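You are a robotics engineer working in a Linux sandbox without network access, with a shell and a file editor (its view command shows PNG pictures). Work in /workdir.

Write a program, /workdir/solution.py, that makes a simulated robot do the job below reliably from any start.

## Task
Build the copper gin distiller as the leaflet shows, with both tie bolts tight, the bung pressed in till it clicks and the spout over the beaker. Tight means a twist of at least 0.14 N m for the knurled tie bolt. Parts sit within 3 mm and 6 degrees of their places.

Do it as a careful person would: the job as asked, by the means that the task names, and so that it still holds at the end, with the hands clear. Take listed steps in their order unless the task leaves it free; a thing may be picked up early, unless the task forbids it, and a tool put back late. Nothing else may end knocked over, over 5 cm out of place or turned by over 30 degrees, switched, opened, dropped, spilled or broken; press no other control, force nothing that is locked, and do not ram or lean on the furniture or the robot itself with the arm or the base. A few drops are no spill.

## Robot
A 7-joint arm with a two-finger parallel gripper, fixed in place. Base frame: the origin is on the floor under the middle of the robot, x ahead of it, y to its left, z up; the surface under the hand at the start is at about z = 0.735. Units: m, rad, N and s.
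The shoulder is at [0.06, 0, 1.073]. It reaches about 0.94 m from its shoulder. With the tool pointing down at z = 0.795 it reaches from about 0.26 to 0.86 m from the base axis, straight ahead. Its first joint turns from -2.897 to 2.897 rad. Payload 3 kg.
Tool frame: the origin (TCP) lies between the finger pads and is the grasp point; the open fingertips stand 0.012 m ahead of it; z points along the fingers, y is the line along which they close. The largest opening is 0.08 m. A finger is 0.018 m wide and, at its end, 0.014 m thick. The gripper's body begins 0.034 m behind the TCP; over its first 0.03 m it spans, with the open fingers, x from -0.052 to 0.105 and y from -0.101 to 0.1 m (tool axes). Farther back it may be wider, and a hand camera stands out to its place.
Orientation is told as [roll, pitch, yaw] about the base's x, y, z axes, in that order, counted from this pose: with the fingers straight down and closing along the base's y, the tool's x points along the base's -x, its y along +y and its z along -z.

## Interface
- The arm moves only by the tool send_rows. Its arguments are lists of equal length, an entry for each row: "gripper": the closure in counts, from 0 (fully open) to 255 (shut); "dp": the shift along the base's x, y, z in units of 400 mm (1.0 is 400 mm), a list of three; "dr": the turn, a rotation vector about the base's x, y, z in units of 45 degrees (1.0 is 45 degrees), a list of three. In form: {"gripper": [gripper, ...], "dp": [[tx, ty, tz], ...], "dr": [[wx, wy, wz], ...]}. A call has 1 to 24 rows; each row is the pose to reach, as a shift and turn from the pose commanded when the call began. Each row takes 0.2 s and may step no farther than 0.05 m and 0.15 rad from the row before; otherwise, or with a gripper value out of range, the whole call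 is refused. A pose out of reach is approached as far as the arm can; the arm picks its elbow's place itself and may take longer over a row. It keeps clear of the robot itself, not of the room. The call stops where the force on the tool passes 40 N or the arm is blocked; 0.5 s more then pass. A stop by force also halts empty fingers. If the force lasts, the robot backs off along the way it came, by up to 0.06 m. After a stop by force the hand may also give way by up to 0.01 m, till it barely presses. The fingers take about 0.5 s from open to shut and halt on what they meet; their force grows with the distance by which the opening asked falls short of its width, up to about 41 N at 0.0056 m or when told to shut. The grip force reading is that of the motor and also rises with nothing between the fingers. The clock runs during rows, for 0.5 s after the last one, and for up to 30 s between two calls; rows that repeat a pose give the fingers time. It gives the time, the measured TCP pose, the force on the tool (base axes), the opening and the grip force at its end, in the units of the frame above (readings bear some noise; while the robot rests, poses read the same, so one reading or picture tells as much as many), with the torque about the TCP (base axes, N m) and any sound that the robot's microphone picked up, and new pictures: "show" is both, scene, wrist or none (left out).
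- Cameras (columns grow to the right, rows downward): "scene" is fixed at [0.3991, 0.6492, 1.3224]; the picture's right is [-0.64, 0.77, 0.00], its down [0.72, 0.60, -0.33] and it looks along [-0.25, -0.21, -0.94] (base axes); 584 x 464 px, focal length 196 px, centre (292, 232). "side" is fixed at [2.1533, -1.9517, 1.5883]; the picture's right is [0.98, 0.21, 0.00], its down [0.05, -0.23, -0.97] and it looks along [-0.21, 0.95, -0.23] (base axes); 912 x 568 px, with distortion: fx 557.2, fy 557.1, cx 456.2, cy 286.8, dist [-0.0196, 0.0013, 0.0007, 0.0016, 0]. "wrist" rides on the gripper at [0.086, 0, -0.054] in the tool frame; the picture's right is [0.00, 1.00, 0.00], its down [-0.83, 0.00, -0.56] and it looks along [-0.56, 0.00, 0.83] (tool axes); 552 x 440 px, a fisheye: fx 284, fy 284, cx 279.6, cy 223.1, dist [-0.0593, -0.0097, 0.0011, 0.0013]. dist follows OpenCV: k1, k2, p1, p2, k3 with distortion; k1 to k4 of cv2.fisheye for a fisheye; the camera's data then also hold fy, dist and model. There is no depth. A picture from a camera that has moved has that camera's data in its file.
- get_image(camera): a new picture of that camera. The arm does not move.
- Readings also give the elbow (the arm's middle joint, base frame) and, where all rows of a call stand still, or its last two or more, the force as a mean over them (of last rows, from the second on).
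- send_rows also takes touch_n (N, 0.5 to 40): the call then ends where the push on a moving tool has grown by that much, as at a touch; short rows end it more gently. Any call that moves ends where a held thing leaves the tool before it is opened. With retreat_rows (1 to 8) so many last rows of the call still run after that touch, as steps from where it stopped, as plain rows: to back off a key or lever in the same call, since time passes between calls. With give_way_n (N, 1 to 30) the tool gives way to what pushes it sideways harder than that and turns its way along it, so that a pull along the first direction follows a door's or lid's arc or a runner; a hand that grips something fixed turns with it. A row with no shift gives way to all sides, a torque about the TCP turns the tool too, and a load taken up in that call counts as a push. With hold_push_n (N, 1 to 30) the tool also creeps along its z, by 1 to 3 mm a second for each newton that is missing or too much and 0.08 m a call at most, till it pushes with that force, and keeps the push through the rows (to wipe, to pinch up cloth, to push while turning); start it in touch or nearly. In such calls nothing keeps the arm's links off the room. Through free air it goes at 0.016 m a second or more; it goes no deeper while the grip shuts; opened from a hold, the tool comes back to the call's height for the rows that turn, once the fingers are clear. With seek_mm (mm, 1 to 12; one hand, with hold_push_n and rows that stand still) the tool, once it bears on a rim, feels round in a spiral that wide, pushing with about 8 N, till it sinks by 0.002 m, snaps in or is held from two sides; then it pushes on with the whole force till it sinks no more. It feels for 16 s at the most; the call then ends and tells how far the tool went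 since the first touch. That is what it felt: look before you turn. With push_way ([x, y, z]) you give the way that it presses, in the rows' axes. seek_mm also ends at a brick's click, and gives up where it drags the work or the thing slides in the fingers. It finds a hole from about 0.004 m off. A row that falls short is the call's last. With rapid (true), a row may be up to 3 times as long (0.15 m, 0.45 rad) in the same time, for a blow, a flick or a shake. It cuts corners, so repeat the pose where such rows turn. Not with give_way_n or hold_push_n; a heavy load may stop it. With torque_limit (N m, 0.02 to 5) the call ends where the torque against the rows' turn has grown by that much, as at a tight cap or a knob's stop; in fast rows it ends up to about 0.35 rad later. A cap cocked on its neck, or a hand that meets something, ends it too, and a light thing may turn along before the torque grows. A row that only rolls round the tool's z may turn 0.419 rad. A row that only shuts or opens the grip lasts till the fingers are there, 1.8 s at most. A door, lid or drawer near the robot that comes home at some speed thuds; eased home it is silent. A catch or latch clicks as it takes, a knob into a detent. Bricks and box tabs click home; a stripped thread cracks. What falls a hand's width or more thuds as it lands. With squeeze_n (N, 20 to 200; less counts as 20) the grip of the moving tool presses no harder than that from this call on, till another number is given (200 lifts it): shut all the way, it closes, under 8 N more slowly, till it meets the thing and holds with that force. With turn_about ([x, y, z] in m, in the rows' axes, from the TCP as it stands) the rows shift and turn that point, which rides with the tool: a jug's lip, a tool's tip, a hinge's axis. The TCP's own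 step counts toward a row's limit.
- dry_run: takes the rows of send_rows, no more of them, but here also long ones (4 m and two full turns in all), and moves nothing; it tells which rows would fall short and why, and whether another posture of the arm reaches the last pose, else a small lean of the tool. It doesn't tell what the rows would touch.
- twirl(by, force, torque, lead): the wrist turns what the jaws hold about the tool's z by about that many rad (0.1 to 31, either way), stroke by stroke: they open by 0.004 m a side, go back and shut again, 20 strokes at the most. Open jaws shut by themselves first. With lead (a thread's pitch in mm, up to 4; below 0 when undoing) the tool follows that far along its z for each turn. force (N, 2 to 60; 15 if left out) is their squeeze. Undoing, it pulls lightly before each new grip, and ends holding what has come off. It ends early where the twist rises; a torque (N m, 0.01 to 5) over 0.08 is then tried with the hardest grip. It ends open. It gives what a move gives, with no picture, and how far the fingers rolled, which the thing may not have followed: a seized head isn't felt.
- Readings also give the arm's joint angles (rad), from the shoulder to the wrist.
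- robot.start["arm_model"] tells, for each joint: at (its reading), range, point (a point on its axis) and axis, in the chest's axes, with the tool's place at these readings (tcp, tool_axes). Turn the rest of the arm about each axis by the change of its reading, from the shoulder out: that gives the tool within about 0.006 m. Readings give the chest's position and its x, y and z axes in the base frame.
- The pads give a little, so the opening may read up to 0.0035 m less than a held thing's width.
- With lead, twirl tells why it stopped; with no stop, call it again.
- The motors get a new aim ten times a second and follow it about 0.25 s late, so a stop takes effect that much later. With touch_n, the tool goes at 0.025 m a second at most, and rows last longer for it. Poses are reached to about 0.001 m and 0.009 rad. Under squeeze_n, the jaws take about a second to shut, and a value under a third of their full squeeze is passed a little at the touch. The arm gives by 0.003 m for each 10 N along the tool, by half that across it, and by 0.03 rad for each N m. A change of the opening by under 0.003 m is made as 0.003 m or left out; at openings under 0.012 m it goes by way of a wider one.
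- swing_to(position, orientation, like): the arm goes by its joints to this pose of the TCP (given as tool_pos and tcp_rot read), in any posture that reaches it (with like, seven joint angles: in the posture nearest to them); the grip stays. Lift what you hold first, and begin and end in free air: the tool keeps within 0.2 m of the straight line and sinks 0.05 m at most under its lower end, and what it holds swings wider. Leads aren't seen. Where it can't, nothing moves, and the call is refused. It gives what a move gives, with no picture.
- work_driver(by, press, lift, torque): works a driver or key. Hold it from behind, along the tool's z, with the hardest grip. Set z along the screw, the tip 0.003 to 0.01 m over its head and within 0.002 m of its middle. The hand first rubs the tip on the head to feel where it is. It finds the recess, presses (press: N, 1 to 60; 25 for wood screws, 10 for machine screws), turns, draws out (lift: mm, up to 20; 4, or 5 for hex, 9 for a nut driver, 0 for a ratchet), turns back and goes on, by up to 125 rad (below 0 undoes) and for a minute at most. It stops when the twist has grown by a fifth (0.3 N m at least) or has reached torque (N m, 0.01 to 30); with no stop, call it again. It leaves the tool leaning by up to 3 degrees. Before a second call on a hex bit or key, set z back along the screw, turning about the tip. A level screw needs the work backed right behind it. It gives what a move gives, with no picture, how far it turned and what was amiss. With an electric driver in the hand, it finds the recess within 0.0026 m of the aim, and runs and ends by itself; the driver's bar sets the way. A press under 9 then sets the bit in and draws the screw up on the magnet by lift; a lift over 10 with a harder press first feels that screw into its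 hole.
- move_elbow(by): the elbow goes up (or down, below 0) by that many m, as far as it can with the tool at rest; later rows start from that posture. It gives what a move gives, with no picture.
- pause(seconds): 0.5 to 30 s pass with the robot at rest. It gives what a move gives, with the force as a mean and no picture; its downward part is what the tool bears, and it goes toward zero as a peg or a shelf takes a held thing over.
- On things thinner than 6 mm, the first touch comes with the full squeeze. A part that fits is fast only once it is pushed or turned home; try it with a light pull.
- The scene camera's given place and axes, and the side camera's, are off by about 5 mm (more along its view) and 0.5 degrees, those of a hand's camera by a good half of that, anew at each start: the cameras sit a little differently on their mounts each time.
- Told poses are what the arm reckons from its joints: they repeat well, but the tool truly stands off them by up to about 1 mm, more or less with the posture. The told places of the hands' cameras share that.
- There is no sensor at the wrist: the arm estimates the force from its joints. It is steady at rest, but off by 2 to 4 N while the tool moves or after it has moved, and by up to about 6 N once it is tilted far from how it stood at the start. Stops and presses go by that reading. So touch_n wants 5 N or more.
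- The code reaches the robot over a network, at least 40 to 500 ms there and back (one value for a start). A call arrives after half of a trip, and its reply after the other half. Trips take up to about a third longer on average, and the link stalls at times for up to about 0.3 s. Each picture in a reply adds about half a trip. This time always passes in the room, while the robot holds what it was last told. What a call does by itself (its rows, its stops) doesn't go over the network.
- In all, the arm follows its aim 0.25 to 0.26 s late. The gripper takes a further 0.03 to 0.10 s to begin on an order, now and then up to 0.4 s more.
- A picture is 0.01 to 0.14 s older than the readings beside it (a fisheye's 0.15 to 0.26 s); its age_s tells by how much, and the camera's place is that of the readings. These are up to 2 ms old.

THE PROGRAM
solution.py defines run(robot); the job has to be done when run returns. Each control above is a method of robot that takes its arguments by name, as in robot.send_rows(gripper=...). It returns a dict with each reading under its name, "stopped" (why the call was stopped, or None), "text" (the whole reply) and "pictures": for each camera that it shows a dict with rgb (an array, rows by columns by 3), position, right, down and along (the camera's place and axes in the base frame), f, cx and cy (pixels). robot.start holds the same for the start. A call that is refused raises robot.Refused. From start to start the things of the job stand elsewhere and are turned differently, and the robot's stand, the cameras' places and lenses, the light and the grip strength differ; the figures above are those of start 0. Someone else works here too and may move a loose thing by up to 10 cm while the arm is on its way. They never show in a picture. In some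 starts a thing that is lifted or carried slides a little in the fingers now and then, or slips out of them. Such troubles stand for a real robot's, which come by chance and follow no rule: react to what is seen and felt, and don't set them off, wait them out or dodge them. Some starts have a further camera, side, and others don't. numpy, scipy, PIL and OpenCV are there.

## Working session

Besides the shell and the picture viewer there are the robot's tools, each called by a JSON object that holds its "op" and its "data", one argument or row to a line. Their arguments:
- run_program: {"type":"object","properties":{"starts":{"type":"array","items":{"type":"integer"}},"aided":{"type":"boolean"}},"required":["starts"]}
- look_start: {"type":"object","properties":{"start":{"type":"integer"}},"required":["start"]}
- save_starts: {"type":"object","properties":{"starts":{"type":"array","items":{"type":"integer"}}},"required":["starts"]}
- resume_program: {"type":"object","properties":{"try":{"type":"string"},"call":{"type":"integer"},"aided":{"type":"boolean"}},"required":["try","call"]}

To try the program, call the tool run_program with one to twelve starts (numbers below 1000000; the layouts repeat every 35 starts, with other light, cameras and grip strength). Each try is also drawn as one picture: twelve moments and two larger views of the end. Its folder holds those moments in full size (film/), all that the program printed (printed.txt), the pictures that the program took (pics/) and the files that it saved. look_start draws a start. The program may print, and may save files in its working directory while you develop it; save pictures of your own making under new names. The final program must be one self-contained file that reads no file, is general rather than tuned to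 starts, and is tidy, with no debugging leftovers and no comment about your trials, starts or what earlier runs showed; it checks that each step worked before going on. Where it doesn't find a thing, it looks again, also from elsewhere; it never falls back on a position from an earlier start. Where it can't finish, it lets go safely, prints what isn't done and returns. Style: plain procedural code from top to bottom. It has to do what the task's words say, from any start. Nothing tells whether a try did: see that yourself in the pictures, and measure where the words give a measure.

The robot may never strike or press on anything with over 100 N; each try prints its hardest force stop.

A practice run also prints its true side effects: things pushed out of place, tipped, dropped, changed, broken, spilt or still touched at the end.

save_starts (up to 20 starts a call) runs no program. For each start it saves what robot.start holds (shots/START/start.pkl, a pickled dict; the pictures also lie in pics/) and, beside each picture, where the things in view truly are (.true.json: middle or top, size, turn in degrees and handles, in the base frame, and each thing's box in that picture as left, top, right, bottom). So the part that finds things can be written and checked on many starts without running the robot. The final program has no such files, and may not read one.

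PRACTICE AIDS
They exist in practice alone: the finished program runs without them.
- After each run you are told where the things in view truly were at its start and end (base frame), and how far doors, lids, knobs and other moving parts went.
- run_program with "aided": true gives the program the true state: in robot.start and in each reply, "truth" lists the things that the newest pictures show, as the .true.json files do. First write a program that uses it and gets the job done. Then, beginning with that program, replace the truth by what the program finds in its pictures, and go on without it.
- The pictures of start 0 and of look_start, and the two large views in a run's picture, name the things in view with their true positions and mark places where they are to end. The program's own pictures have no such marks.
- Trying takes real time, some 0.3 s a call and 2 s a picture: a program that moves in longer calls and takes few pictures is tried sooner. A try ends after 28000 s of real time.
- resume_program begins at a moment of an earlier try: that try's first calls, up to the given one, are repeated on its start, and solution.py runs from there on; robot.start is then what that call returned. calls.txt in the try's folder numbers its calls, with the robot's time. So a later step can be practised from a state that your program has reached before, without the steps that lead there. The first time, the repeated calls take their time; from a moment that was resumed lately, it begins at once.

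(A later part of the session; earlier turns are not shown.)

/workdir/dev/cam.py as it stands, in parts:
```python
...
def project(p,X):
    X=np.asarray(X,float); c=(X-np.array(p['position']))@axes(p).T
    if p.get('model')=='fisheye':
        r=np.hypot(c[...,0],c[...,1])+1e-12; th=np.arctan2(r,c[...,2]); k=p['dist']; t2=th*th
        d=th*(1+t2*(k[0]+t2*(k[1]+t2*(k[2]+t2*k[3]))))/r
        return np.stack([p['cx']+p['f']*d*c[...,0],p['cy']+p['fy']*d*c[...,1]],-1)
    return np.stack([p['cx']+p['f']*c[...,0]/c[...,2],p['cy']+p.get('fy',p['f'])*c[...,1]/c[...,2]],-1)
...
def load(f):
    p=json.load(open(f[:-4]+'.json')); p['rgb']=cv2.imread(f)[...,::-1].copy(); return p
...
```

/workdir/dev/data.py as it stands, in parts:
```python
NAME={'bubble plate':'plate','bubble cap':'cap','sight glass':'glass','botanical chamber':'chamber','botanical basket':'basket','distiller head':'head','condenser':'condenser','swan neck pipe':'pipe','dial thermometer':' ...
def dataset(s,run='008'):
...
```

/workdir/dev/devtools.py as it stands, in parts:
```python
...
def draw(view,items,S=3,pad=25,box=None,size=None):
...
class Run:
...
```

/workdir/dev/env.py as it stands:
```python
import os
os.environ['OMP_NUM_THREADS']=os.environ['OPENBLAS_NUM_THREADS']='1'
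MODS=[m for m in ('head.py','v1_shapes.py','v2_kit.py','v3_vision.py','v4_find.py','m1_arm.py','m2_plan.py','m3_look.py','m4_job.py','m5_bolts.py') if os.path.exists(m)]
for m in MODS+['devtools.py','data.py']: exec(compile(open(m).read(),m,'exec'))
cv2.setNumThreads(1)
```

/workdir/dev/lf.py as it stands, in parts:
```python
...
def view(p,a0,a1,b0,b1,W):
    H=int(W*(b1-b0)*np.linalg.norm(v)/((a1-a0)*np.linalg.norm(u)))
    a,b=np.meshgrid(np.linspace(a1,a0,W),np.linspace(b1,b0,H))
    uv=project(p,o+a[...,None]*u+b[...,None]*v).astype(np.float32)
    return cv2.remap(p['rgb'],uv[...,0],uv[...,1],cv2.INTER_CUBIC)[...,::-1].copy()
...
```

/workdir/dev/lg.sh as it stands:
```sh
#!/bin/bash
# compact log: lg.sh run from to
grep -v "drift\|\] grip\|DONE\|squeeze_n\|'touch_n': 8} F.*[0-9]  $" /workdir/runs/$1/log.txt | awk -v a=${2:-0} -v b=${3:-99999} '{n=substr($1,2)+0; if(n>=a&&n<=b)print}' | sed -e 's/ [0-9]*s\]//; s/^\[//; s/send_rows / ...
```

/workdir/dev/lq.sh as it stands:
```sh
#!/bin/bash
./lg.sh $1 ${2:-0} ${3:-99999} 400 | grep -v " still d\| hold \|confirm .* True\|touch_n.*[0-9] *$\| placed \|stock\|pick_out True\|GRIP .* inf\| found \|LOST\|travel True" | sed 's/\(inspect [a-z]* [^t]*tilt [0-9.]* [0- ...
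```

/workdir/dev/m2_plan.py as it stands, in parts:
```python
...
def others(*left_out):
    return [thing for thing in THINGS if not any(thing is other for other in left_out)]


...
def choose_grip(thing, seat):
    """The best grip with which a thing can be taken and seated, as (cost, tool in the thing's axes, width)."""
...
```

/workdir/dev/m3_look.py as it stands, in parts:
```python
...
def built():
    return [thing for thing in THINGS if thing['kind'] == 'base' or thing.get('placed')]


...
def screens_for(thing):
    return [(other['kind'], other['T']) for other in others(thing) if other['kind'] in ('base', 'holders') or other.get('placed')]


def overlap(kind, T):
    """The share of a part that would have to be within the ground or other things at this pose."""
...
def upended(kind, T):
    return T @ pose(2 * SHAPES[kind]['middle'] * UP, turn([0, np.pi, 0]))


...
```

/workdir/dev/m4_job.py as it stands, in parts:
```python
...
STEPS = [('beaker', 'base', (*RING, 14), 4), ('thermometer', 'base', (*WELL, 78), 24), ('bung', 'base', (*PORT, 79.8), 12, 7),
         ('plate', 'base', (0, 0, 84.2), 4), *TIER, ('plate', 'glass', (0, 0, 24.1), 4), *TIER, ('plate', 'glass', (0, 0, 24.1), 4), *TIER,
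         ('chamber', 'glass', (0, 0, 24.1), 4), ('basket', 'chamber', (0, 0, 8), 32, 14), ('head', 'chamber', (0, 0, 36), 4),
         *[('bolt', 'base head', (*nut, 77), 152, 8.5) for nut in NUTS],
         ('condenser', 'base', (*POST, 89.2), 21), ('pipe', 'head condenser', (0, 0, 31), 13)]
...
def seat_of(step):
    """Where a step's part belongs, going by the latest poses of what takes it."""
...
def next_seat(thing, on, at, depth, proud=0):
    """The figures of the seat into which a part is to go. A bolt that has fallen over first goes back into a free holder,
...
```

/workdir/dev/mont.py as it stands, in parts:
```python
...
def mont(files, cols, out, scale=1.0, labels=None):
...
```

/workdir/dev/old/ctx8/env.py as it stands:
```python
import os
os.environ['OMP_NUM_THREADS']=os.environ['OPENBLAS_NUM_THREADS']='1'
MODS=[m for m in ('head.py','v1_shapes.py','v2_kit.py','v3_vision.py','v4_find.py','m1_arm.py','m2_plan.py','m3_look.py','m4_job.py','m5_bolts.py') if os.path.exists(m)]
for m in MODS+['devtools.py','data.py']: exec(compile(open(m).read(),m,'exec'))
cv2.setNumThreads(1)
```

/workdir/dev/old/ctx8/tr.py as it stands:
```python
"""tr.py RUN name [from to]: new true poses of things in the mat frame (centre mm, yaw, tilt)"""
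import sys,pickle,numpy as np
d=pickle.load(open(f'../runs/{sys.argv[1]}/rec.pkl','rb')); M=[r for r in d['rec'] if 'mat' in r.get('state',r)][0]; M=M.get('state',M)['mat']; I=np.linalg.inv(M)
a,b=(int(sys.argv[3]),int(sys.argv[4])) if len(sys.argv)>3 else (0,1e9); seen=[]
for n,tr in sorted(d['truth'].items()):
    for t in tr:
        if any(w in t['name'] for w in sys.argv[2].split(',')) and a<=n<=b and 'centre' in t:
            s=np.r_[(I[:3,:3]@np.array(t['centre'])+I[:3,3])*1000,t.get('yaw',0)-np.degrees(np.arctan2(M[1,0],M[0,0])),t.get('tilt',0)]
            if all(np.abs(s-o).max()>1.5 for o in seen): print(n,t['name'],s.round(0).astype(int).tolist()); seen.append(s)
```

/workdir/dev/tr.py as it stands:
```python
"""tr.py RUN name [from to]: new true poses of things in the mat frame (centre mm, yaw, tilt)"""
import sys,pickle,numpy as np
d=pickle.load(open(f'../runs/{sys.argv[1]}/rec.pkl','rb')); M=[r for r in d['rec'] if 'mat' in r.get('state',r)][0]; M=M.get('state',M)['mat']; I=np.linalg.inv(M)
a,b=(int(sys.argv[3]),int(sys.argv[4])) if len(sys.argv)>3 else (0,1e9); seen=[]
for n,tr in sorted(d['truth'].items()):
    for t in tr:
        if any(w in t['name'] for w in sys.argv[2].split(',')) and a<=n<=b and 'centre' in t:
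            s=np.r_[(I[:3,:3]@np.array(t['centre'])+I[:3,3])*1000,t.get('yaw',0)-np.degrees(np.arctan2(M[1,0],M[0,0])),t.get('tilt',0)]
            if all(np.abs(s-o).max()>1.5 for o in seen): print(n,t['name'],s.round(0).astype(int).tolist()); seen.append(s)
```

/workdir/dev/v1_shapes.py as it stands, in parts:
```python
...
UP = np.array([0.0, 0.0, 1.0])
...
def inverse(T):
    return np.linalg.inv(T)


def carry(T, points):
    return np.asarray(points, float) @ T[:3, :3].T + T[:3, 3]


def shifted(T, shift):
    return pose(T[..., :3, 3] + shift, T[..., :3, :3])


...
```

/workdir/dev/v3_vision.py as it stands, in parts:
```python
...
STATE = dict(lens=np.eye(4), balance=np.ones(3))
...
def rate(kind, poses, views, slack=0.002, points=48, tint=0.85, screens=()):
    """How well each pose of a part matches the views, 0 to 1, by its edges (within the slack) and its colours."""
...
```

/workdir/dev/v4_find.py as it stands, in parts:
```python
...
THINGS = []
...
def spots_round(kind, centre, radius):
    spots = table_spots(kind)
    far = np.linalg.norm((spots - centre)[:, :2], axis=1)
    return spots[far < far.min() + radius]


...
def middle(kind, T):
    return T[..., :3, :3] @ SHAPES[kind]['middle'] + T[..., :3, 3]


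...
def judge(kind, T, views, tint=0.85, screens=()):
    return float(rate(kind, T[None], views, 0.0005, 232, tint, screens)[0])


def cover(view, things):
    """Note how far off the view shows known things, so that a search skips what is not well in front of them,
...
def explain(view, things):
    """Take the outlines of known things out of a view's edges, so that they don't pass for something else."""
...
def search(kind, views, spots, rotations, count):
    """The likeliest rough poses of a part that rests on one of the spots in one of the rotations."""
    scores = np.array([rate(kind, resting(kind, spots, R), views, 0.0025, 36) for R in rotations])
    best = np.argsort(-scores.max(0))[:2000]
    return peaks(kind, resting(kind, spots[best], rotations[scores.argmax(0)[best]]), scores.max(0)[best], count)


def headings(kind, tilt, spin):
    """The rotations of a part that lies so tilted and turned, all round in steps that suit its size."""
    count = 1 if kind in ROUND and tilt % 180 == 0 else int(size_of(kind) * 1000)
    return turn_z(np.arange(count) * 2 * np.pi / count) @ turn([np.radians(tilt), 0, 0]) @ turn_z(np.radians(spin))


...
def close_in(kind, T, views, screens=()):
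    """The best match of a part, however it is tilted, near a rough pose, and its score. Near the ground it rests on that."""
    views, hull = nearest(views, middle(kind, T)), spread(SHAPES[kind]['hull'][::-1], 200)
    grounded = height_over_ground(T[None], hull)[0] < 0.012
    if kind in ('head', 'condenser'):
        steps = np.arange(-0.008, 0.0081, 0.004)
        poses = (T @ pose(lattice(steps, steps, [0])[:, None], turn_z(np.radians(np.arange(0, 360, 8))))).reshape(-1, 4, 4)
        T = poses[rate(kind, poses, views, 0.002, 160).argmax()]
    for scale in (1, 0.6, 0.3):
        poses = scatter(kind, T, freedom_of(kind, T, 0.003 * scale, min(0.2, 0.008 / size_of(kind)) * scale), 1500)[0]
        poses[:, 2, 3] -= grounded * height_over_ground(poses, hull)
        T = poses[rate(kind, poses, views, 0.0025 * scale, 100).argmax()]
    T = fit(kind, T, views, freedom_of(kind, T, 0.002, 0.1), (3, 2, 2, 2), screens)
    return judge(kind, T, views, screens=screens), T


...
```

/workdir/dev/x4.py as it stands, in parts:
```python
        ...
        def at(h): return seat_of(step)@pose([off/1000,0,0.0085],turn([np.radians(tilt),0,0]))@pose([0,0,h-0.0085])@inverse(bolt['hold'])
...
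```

View /workdir/dev/m1.png

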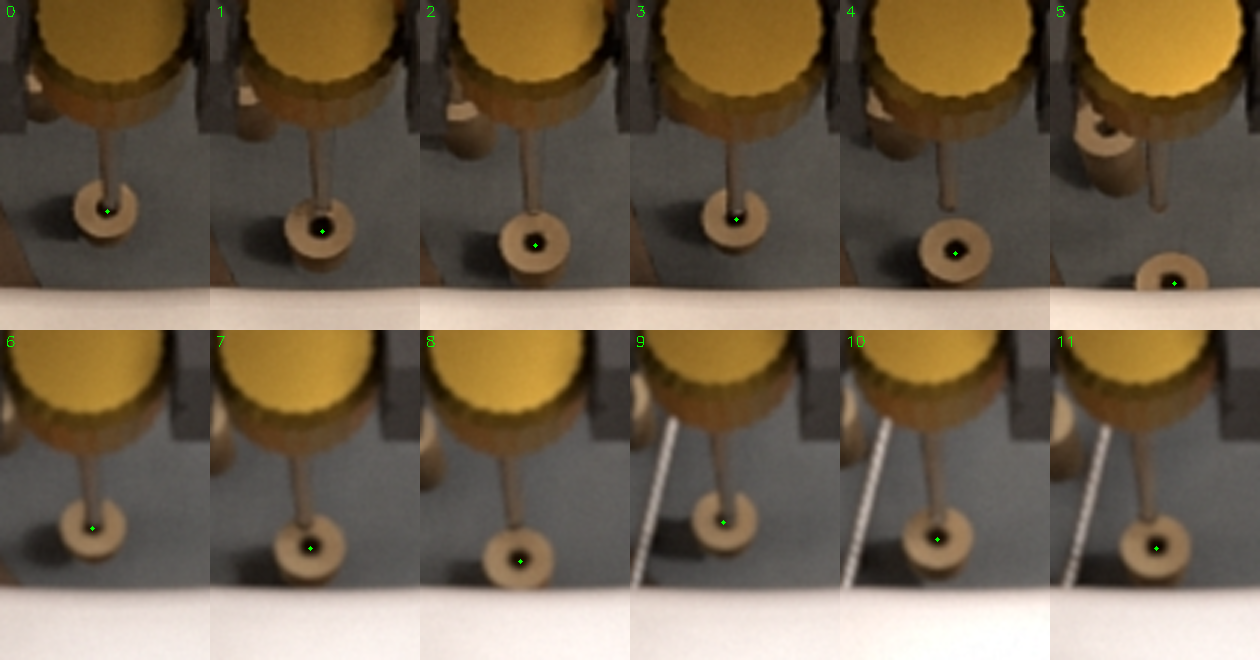

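```bash
cd /workdir/dev
./lq.sh 022_start9 70 | grep -v "short.*True\|pick_out" | cut -c1-90 | head -40; python tr.py 022_start9 beaker | awk '{k=$1} $6+0<30' | cut -c1-60 | sed 's/receiving beaker//' | tr '\n' ';'
```

```text
98 inspect plate 0.6906 [-146.2,71.4,2.7] tilt 11.4 0.6881
114 TEST DROP beaker
144 inspect beaker 0.5252 [-204.3,-102.4,0.2] tilt 0.3 0.5192
181 TEST DROP beaker
210 inspect beaker 0.2521 [232.3,-94.3,21.6] tilt 83.0 0.2502
223 inspect beaker 0.1856 [242.7,-46.2,20.9] tilt 82.8 0.168
234 inspect beaker 0.1963 [165.3,-194.4,20.7] tilt 85.3 0.1588
275 inspect beaker 0.134 [-516.2,-182.9,10.7] tilt 68.9 0.1178
289 inspect beaker 0.1438 [-468.2,-134.0,12.6] tilt 90.5 0.1389
304 inspect beaker 0.2375 [-443.4,-130.2,13.0] tilt 92.1 0.2276
329 inspect beaker 0.2451 [229.4,-94.5,21.6] tilt 80.3 0.2329
342 inspect beaker 0.2465 [225.3,-50.2,21.5] tilt 85.0 0.1709
356 inspect beaker 0.1909 [91.8,-103.3,20.0] tilt 69.1 0.1752
395 inspect beaker 0.2187 [-443.8,-141.8,13.2] tilt 90.6 0.1607
410 inspect beaker 0.2008 [-447.1,-207.0,9.9] tilt 79.7 0.1723
425 inspect beaker 0.1009 [-449.9,-254.9,11.4] tilt 82.7 0.0986
425 FAILED beaker
425 END cpu 485.460633615
1  [171, -173, 27, 101, 0];115  [-204, -103, 27, 104, 0];182  [241, -16, 21, 79, 90];
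```

```bash
cd /workdir/dev; ./lq.sh 022_start2 70 | grep -v "pick_out" | sed 's/condenser/c/' | cut -c1-90 | awk '/short/{printf "%s ",$4; next} {print}' | head -70
```

```text
80 TEST DROP c
110 inspect c 0.5038 [-140.4,-82.8,19.3] tilt 90.0 0.5003
110 GRIP c 5.8 lean -80 w21 0.9s
-0.0064 -0.006 -0.0055 -0.0059 -0.0058 -0.0061 -0.0053 -0.0057 -0.006 -0.0059 -0.0058 -0.0062 -0.0064 -0.0055 193 set down c True [347.8,-20.7,32.2] tilt 79.1
222 inspect c 0.4539 [325.2,-17.5,19.6] tilt 90.2 0.4414
-0.0049 -0.0064 -0.0056 -0.0053 -0.0057 -0.0064 -0.0062 -0.0053 -0.0051 -0.0065 -0.006 -0.005 290 NOT SEATED
316 inspect c 0.3596 [59.4,-98.8,19.4] tilt 90.0 0.3478
316 GRIP c 5.3 lean 100 w21 1.0s
-0.0051 -0.0055 -0.0047 -0.0056 0.0063 -0.0062 -0.0061 -0.006 -0.0053 -0.0068 -0.0054 378 NOT SEATED
406 inspect c 0.4451 [67.8,-49.2,31.7] tilt 89.6 0.431
418 {} F [1.3,-0.5,2.3] gap 0.0068 stopped in row 4: the held thing left the tool
418 travel False 0.7s
446 inspect c 0.4581 [73.6,-20.7,32.4] tilt 90.0 0.4571
459 {} F [2.0,0.2,1.6] gap 0.0053 stopped in row 4: the held thing left the tool
459 travel False 0.8s
490 inspect c 0.4654 [69.8,79.7,31.9] tilt 90.0 0.4516
490 GRIP c 5.9 lean 80 w38 1.6s
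-0.0065 -0.0056 -0.0062 -0.006 -0.0056 -0.0063 -0.0062 -0.0061 -0.0062 -0.0058 -0.0065 -0.0054 -0.0063 -0.0061 572 set down c True [444.2,-16.7,52.5] tilt 82.6
600 inspect c 0.5157 [384.8,0.5,20.7] tilt 90.3 0.5145
-0.0052 -0.0056 -0.0058 -0.0063 -0.0065 -0.0064 -0.0058 -0.0058 -0.0055 -0.0063 -0.0058 -0.0058 -0.0057 -0.0062 680 set down c True [409.7,-2.3,31.5] tilt 83.2
708 inspect c 0.5169 [386.9,-8.8,19.6] tilt 90.1 0.5092
-0.0063 -0.0058 -0.0058 -0.006 -0.0055 -0.0061 -0.0064 -0.0056 -0.0064 -0.0057 -0.0064 -0.006 -0.0058 -0.0065 788 set down c True [415.1,-2.6,19.3] tilt 82.7
816 inspect c 0.5395 [389.0,-7.8,20.0] tilt 89.9 0.5294
-0.0051 -0.0059 -0.0066 -0.0058 -0.0058 -0.0059 -0.0056 -0.0053 -0.0064 -0.0062 -0.0061 -0.0061 -0.0057 -0.0052 895 set down c True [23.9,-39.5,74.3] tilt 81.4
925 inspect c 0.4659 [25.8,-70.2,21.6] tilt 90.6 0.4548
-0.0056 -0.0057 -0.0064 -0.0059 -0.0054 -0.0056 -0.0061 -0.0061 -0.0065 -0.0061 -0.0059 -0.0064 -0.0065 -0.0064 1004 set down c True [67.3,-42.1,48.0] tilt 81.0
1032 inspect c 0.1613 [63.8,-221.9,23.3] tilt 86.5 0.1566
1071 inspect c 0.171 [62.7,-222.8,21.8] tilt 86.0 0.1608
1097 inspect c 0.1782 [64.6,-222.7,21.2] tilt 85.7 0.177
1136 inspect c 0.175 [64.3,-222.5,20.6] tilt 85.8 0.1689
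1136 FAILED c
1136 END cpu 3665.873345499
```

```bash
cd /workdir/dev; python tr.py 022_start2 condenser 110 150 | sed 's/ condenser//' | tr '\n' ';'; echo; ./lg.sh 022_start2 110 135 | grep -v "still d" | cut -c1-110; python tr.py 022_start2 condenser 490 525 | sed 's/ condenser//' | tr '\n' ';'; echo;  ./lg.sh 022_start2 500 520 | grep -v "still d" | cut -c1-110 | head -9;  python tr.py 022_start2 condenser 600 640 | sed 's/ condenser//' | tr '\n' ';'; grep -i "grip cond" ../runs/022_start2/log.txt | cut -d' ' -f1,5-8 | tr '\n' ';'
```

```text
110 [-55, -102, 16, 71, 90];120 [-52, -98, 29, 90, 82];121 [-24, -112, 80, 124, 51];122 [-38, -99, 82, 202, 42];123 [-12, -61, 196, -64, 55];124 [84, -34, 268, -11, 33];126 [85, -35, 237, -11, 33];128 [87, -33, 215, -10, 31];130 [92, -36, 206, -3, 29];131 [92, -36, 176, -3, 30];132 [92, -35, 208, -3, 29];134 [94, -36, 203, 0, 28];135 [95, -36, 173, 0, 28];138 [97, -33, 200, -5, 26];139 [95, -33, 172, -5, 27];140 [95, -33, 202, -6, 27];142 [92, -33, 200, -9, 27];143 [91, -32, 172, -9, 27];144 [91, -32, 202, -9, 27];147 [94, -32, 172, -9, 27];148 [94, -33, 203, -9, 28];150 [95, -37, 201, -6, 27];
110 inspect condenser 0.5038 [-140.4,-82.8,19.3] tilt 90.0 0.5003 [-140.7,-83.0,19.2] tilt 90.1 0.4988 [-140.4
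110 pick_out True 140s
110 GRIP condenser 5.8 lean -80 w21 0.9s
114 confirm condenser True 0.6 d [0.1,0.0,0.0] [-140.3,-82.9,20.3] tilt 90.5
116 {'touch_n': 8} F [-1.6,-0.6,1.8] gap 0.0319 
117 confirm condenser True 0.68 d [0.1,0.0,0.0] [-140.3,-82.8,19.9] tilt 90.2
118 {'touch_n': 8} F [-2.1,-0.2,2.7] gap 0.0319 
127 hold condenser 0.06 d [-1.0,0.1,2.9] rot [0.5,-1.9,0.2]
128 {'touch_n': 8} F [1.0,0.0,0.7] gap 0.0198 
129 hold condenser 0.07 d [-5.8,-0.5,2.1] rot [6.1,-1.4,1.6]
130 {'touch_n': 8} F [1.2,1.0,-0.8] gap 0.0198 
131 {'touch_n': 6} F [1.9,1.9,0.8] gap 0.0198 
131 condenser short -0.0064 False
133 hold condenser 0.1 d [-3.2,-0.4,2.3] rot [2.1,-1.6,0.7]
134 {'touch_n': 8} F [2.6,2.5,1.0] gap 0.0198 
135 {'touch_n': 6} F [2.5,1.9,2.4] gap 0.0198 
135 condenser short -0.006 False
490 [155, 99, 39, -71, 90];502 [155, 99, 64, -71, 90];503 [155, 99, 93, -71, 90];504 [262, 75, 200, -11, 35];506 [134, -8, 221, 60, 16];509 [136, -5, 202, 64, 1];511 [136, -5, 199, 62, 1];512 [135, -4, 170, 62, 1];513 [135, -3, 202, 62, 1];523 [134, -4, 199, 62, 1];524 [133, -5, 170, 61, 1];
500 confirm condenser True 0.57 d [-0.1,0.1,0.1] [69.1,79.6,33.1] tilt 90.2
508 hold condenser 0.33 d [1.9,-1.4,-3.7] rot [-3.7,-16.0,0.7]
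509 {'touch_n': 8} F [-2.6,1.1,-2.1] gap 0.0372 
510 hold condenser 0.58 d [0.1,0.5,-0.2] rot [1.5,-1.4,0.7]
511 {'touch_n': 8} F [-2.2,0.6,-1.7] gap 0.0372 
512 {'touch_n': 6} F [-3.6,0.8,-2.3] gap 0.0372 
512 condenser short -0.0065 False
514 hold condenser 0.59 d [0.2,0.6,0.5] rot [1.1,0.4,-0.1]
515 {'touch_n': 8} F [-3.2,-0.2,-2.0] gap 0.0372 
600 [387, -88, 17, 8, 90];610 [385, -89, 27, -33, 80];611 [383, -118, 191, -87, 39];612 [276, -123, 164, -43, 11];613 [160, -23, 258, -15, 27];615 [161, -22, 229, -15, 26];617 [160, -21, 212, -15, 26];619 [160, -21, 210, -15, 26];620 [160, -22, 182, -15, 26];627 [162, -22, 210, -14, 27];629 [162, -22, 212, -14, 27];631 [159, -23, 210, -16, 27];632 [158, -22, 181, -16, 27];637 [162, -21, 212, -16, 27];640 [160, -24, 181, -16, 27];[65 0.0 lean 0 w21;[110 5.8 lean -80 w21;[222 4.6 lean -80 w21;[316 5.3 lean 100 w21;[406 4.4 lean 80 w21;[446 4.7 lean 70 w21;[490 5.9 lean 80 w38;[600 4.5 lean 90 w21;[708 4.5 lean 90 w21;[816 4.5 lean 90 w21;[925 4.1 lean 90 w38;
```

```bash
cd /workdir/dev; cat > tmp.py <<'EOF'
exec(open('env.py').read())
ims=[]
R=Run('022_start2'); R.load([r for r in R.rec if r['tag']=='state'][0]); st=[r['call'] for r in R.rec if r['tag']=='still' or 'confirm' in r['tag']]
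for c in (240,335,510,945):
    c=min(st,key=lambda x:abs(x-c)); v=R.at(c); print(c); ims.append(draw(v,[('base',THINGS[0]['T']),('holders',STATE['mat'])],box=[50,40,500,420],S=0.75))
mont(ims,4,'m1.png')
EOF
python tmp.py
```

```text
239
333
510
946
```

View /workdir/dev/m1.png

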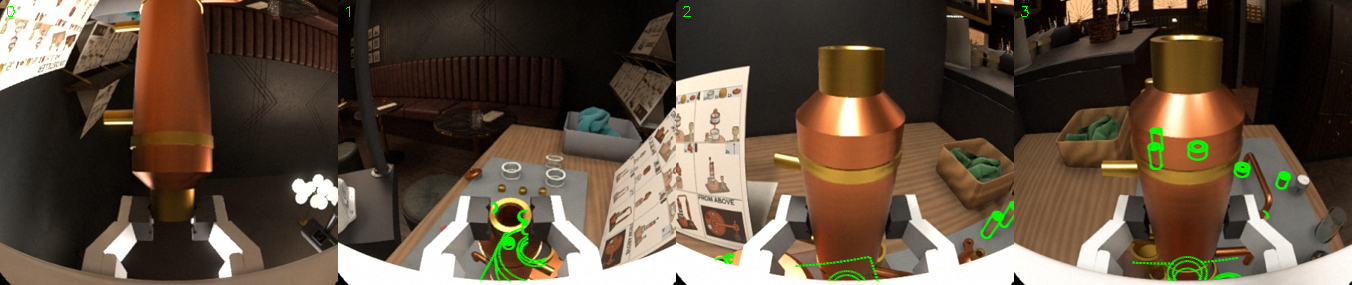

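```bash
cd /workdir/dev
cat > lz.sh <<'EOF'
#!/bin/bash
./lq.sh $1 ${2:-0} ${3:-99999} | grep -v "pick_out" | sed -E 's/inspect ([a-z]*) 0(\.[0-9][0-9])[0-9]* \[(-?[0-9]*)\.[0-9],(-?[0-9]*)\.[0-9],(-?[0-9]*)\.[0-9]\] tilt ([0-9]*).*/I\2(\3,\4,\5)t\6/; s/^[0-9]* [a-z]* short 0?(-?0?\.[0-9]*) (.).*/\1\2/; s/^[0-9]* GRIP [a-z]* ([0-9.]*) lean (-?[0-9]*) (w[0-9]*).*/G\1,\2,\3/; s/^[0-9]* PINCH [a-z]* ([0-9.inf]*) (w[0-9]*).*/P\1,\2/; s/^[0-9]* set down [a-z]* (.)[a-z]* .*,(-?[0-9]*)\.[0-9]\] tilt ([0-9]*).*/set\1,z\2,t\3/; s/^[0-9]* TAKE FAILED/MISS/; s/^[0-9]* confirm [a-z]* False ([0-9.]*).*/noconf\1/; s/ \{.*left the tool/ LEFT/; s/ \{.*limit at ([0-9]*) N.*/ HIT\1/; s/ \{.*out of reach.*/ REACH/' | tr '\n' ' ' | sed -E 's/([0-9]* TEST DROP)/\n\1/g'; echo
EOF
chmod +x lz.sh; ./lz.sh 022_start3 70; ./lz.sh 022_start11 70
```

```text
76 TEST DROP plate 109 I.52(-196,-70,5)t14 .001T 
144 TEST DROP plate 176 I.72(-132,-113,3)t10 .0004T noconf0.05 MISS 227 I.46(-249,-42,-0)t0 
240 TEST DROP cap 268 I.70(-109,13,-0)t0 noconf0.05 MISS 297 I.73(-107,43,-0)t1 .0004T 
332 TEST DROP cap 361 I.74(-224,-144,-0)t0 .0145T .0145T .0145T .0148T .0149T .0147T .0144T .0147T .0146T .0157T .0142T .0144T .0148T .014T setT,z1,t1 465 I.75(-230,-158,-0)t0 .0142T .0141T .014T .0139T .0139T .0143T .0145T .0139T .0139T .0144T .0141T .0142T .0146T .0141T setT,z1,t0 571 I.75(-230,-159,-0)t1 .0142T .0084T .0088T .013T .0132T .0129T .0124T .0127T .0126T .0134T .013T .0131T .0133T .0129T setT,z1,t0 677 I.72(-229,-160,-0)t0 .0098T .0088T .0145T .0143T .0142T .0094T .009T .0135T .0119T .0138T .0118T .0133T .0129T .0129T setT,z2,t1 782 I.77(-229,-162,-0)t0 .0142T .0146T .0096T .0098T .0101T .0098T .0081T .0066T .0022T 835 NOT SEATED 862 I.08(-152,-23,10)t70 877 I.07(-125,-19,10)t75 917 I.08(-139,-6,15)t107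 .0291T .0283T .0205T .0267T .0262T .0261T .0262T .0276T .0203T .0204T .0202T .0202T .0198T .0198T setT,z11,t3 1028 I.73(261,-55,0)t1 .014T .0142T .0142T .0145T .0144T .0146T .0141T .0141T .0141T .0155T .014T .0148T .0153T .0141T setT,z2,t0 1136 I.74(-229,-159,-0)t0 .0138T .0141T .0135T .0142T .0143T .0138T .0135T .0142T .0138T .0142T .0141T .0147T .0136T .0138T setT,z1,t0 1242 I.75(-230,-159,-0)t0 .0143T .014T .0141T .0143T .014T .0136T .0139T .0141T .0142T .0144T .0141T .0143T .0139T .0142T setT,z1,t1 1347 I.73(-230,-160,0)t1 .0143T .0141T .0141T .0142T .0142T .0139T .0139T .0141T .0139T .014T .0144T .0144T .0144T .014T setT,z3,t2 1452 I.74(-230,-159,0)t0 .0139T .0141T .0133T .0138T .0136T .0137T .0138T .0138T .0139T .014T .0143T .0141T .0137T .0136T setT,z2,t1 1556 I.74(-230,-160,-0)t0 1556 FAILED cap 
1568 TEST DROP cap 1599 I.72(-239,-110,-0)t0 .0139T .009T .0087T .0092T .0091T .0091T .0094T .0133T .0135T .0145T .0138T .0137T .0133T .0122T setT,z2,t0 1703 I.72(-230,-161,-0)t0 .014T .0102T .0097T .0105T .0097T .01T .0098T .0099T .0099T .0109T .0107T .0103T .0113T .0102T setT,z2,t2 1809 I.75(261,-55,-0)t1 .0141T .0141T .0142T .0136T .0138T .014T .0142T .0138T .0139T .0141T .014T .0143T .0145T .0146T setT,z2,t4 1919 I.74(261,-56,-0)t1 .0143T .0136T .014T .0137T .0138T .0136T .0136T .014T .0135T .0142T .0139T .0139T .0147T .0136T setT,z2,t2 2028 I.72(262,-55,-0)t0 .0145T .0143T .0141T .0148T .0142T .0148T .0144T .0142T .0142T .0149T .0146T .0144T .0153T .0142T setT,z1,t2 2138 I.76(-225,-160,-0)t0 .0139T .0144T .0142T .0145T .0139T .0147T .0146T .0142T .0144T .0144T .0142T .0146T .014T .0137T setT,z1,t0 2244 I.74(-230,-159,0)t0 .0146T .011T .0096T .0093T .0097T .0145T .0147T .0145T .0152T .0147T .0148T .0148T .0146T .0144T setT,z2,t2 2348 I.74(-230,-158,0)t0 .0139T .0138T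 .0141T .0141T .0141T .0138T .0142T .0138T .0139T .0142T .0143T .0139T .0139T .0137T setT,z1,t0 2453 I.74(-229,-158,0)t0 .0135T .014T .0141T .0139T .0141T .014T .0141T .01T .0098T .0096T .0131T .0138T .0131T .0133T setT,z1,t1 2559 I.77(-230,-159,-0)t0 .0139T .0141T .0146T .0145T .0145T .0141T .0143T .0142T .0145T .0141T .0145T .0139T .0143T .0144T setT,z2,t2 2663 I.73(-229,-159,0)t0 .0143T .0142T .0145T .0146T .0142T .0146T .0139T .0141T .0144T .0146T .0141T .0141T .0139T .0139T setT,z1,t2 2771 I.73(-229,-160,0)t0 2771 FAILED cap 
2784 TEST DROP glass 2812 I.77(-50,-92,9)t19 -0.0007T 
2845 TEST DROP glass 2874 I.68(24,-127,16)t37 .002T 2896 END cpu 1144.843816257 
.0005T .0007T 
122 TEST DROP chamber 151 I.66(202,-49,0)t0 .0006T 
186 TEST DROP chamber 215 I.65(-140,-113,4)t10 .0002T P0.2,w44 setT,z0,t0 282 I.59(156,-159,0)t0 P0.1,w44 setT,z-0,t0 324 I.57(155,-160,0)t0 P0.1,w44 setT,z0,t0 365 I.55(155,-159,0)t0 P0.1,w44 setT,z0,t0 406 I.57(155,-160,0)t0 P0.1,w44 setT,z0,t0 447 I.57(154,-158,0)t0 P0.1,w44 setT,z0,t0 488 I.56(155,-158,0)t0 P0.1,w44 setT,z1,t0 530 I.59(156,-159,0)t0 P0.1,w44 setT,z0,t0 575 I.53(155,-159,0)t0 P0.1,w44 setT,z0,t0 620 I.60(156,-159,0)t0 P0.1,w44 setT,z0,t0 668 I.53(156,-158,0)t0 P0.1,w44 setT,z0,t0 714 I.58(156,-158,0)t0 P0.1,w44 setT,z0,t0 760 I.61(155,-159,0)t0 760 FAILED basket P0.1,w44 setT,z0,t0 801 I.56(155,-158,0)t0 P0.1,w44 setT,z-0,t0 842 I.57(155,-159,0)t0 P0.1,w44 setT,z0,t0 882 I.57(155,-159,0)t0 P0.1,w44 setT,z0,t0 925 I.58(155,-158,0)t0 P0.1,w44 setT,z0,t0 966 I.60(156,-159,0)t0 P0.1,w44 setT,z-0,t0 1009 I.62(154,-158,0)t0 P0.1,w44 setT,z-0,t0 1050 I.57(156,-160,0)t0 P0.1,w44 setT,z0,t0 1091 I.57(155,-160,0)t0 P0.1,w44 setT,z1,t0 1138 I.55(156,-159,0)t1 P0.1,w44 setT,z0,t0 1183 I.55(152,-156,0)t0 P0.1,w44 setT,z0,t0 1224 I.58(155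,-159,0)t0 P0.1,w44 setT,z0,t0 1265 I.57(155,-159,0)t0 1265 FAILED basket 
1278 TEST DROP head 1309 I.47(-267,-109,0)t0 -0.0003T 
1347 TEST DROP head 1378 I.54(-132,-100,2)t0 .0004T 1399 END cpu 1227.000984884 
```

```bash
cd /workdir/dev; cat > tmp.py <<'EOF'
exec(open('env.py').read())
R=Run('022_start11'); R.load([r for r in R.rec if r['tag']=='state' and r['call']<270][-1])
I=inverse(THINGS[0]['T'])
for t in built(): print(t['kind'],((I@t['T'])[:3,3]*1000).round(1),np.degrees(np.arccos((I@t['T'])[2,2].clip(-1,1))).round(1))
th=[t for t in THINGS if t['kind']=='basket'][0]; step=dict(next_seat(None,*STEPS[13][1:]),kind='basket')
print(choose_grip(th,seat_of(step))[0], choose_grip(th,shifted(seat_of(step),step['proud']*UP))[0])
EOF
python tmp.py
```

```text
base [0. 0. 0.] 0.0
plate [-0.3 -0.1 84.3] 0.0
glass [-0.5  0.4 93.6] 0.0
chamber [ -0.5   0.4 117.6] 0.0
inf 2.3389627903392447
```

```bash
cd /workdir/dev; ./lg.sh 022_start1 512 521 | cut -c1-110; cat > tmp.py <<'EOF'
exec(open('env.py').read())
ims=[]
R=Run('022_start5'); r=[r for r in R.rec if r['tag']=='matches' and r['call']>554][0]; R.load(r); I=inverse(STATE['mat'])
print([(t['kind'],((I@t['T'])[:3,3]*1000).round().tolist()) for t in THINGS if t['kind'] in('bolt','leaflet','box','condenser')])
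v=R.view(*r['calls'][0]); ims.append(draw(v,[(t['kind'],t['T']) for t in THINGS if t['kind'] in('bolt','leaflet','box')],box=[0,0,552,400],S=0.8))
R=Run('022_start9'); r=[r for r in R.rec if r['tag']=='matches' and r['call']>200][1]; R.load(r)
for c in r['calls']:
    v=R.view(*c); uv=project(v,carry(STATE['mat'],[[.241,-.016,.021]]))[0].astype(int); ims.append(draw(v,[],box=np.r_[np.maximum(0,uv-90),uv+90],S=1.5))
mont(ims,4,'m1.png')
EOF
python tmp.py
```

```text
517 confirm bolt True 0.57 d [-0.3,0.6,-1.0] [367.3,268.1,-9.1] tilt 86.1
519 {'touch_n': 8} F [-1.1,0.7,2.4] gap 0.033 stopped in row 8
520 TAKE FAILED
[('leaflet', [-141.0, 180.0, -10.0]), ('box', [481.0, 200.0, -9.0]), ('condenser', [393.0, -217.0, 0.0]), ('bolt', [460.0, 50.0, -1.0])]
```

View /workdir/dev/m1.png

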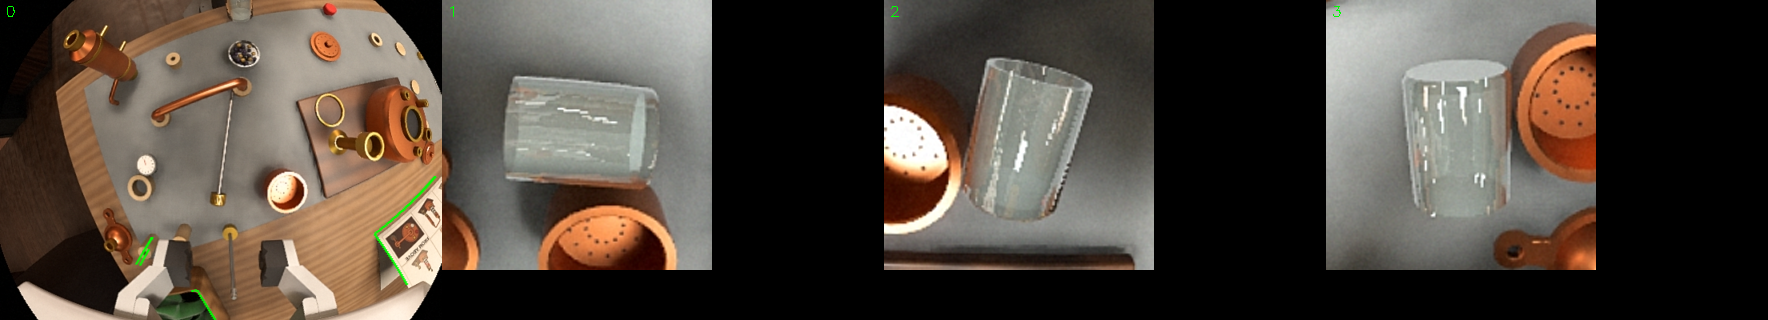

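```bash
cd /workdir/dev; cat > tmp.py <<'EOF'
exec(open('env.py').read())
ims=[]
R=Run('022_start9'); rs=[r for r in R.rec if r['tag']=='matches' and r['call']>190]
r=rs[2]; R.load(r); I=inverse(STATE['mat']); V=[R.view(*c) for c in r['calls']]
c=carry(STATE['mat'],[.241,-.016,0]); sp=spots_round('beaker',c,0.012)
f=[close_in('beaker',T,V) for T in search('beaker',V,sp,headings('beaker',90,0),3)]
f+=[close_in('beaker',upended('beaker',f[0][1]),V)]
for s,T in f: print(round(s,2),(middle('beaker',I@T)*1000).round(),(I@T)[:3,2].round(2))
T=max(f,key=lambda e:e[0])[1]; ims=[draw(v,[('beaker',T)],size=260) for v in V]
for r in rs[:1]+rs[4:5]:
    R.load(r); V=[R.view(*c) for c in r['calls']]; print(len(V),'true',judge('beaker',T,V),rate('beaker',T[None],V,0.0025,36),[(round(s,2),(middle('beaker',I@X)*1000).round().tolist()) for s,X in r['found']])
    for v in V: cover(v,[t for t in others(*built()) if t['kind']!='holders']); explain(v,screens_for(None))
    print('covered',judge('beaker',T,V),rate('beaker',T[None],V,0.0025,36),overlap('beaker',T))
    if len(V)==3: ims+=[draw(v,[('beaker',T)]+[(t['kind'],t['T']) for t in THINGS if t['kind']=='chamber'],size=260) for v in V[:2]]
mont(ims,5,'m1.png')
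EOF
python tmp.py
```

```text
0.25 [228. -22.  23.] [0.22 0.97 0.05]
0.22 [242. -26.  23.] [0.14 0.99 0.06]
0.19 [245.  -9.  27.] [-0.22 -0.94  0.25]
0.18 [231. -18.  25.] [-0.13 -0.98 -0.16]
3 true 0.18708759260735278 [0.31607221] [(np.float64(0.25), [237.0, -67.0, 23.0]), (np.float64(0.22), [237.0, -11.0, 24.0]), (np.float64(0.18), [238.0, -20.0, 33.0]), (np.float64(0.16), [240.0, -21.0, 33.0]), (np.float64(0.16), [233.0, -18.0, 31.0]), (np.float64(0.15), [173.0, -236.0, 29.0])]
covered 0.07778175348593734 [0.12349041] 0.0
11 true 0.149710344501853 [0.23908701] [(np.float64(0.22), [-509.0, -131.0, 13.0]), (np.float64(0.21), [-459.0, -135.0, 13.0]), (np.float64(0.21), [-438.0, -134.0, 13.0]), (np.float64(0.19), [236.0, -19.0, 32.0]), (np.float64(0.18), [236.0, -19.0, 32.0]), (np.float64(0.17), [-25.0, -194.0, 31.0])]
covered 0.06417194938692389 [0.09952067] 0.0
```

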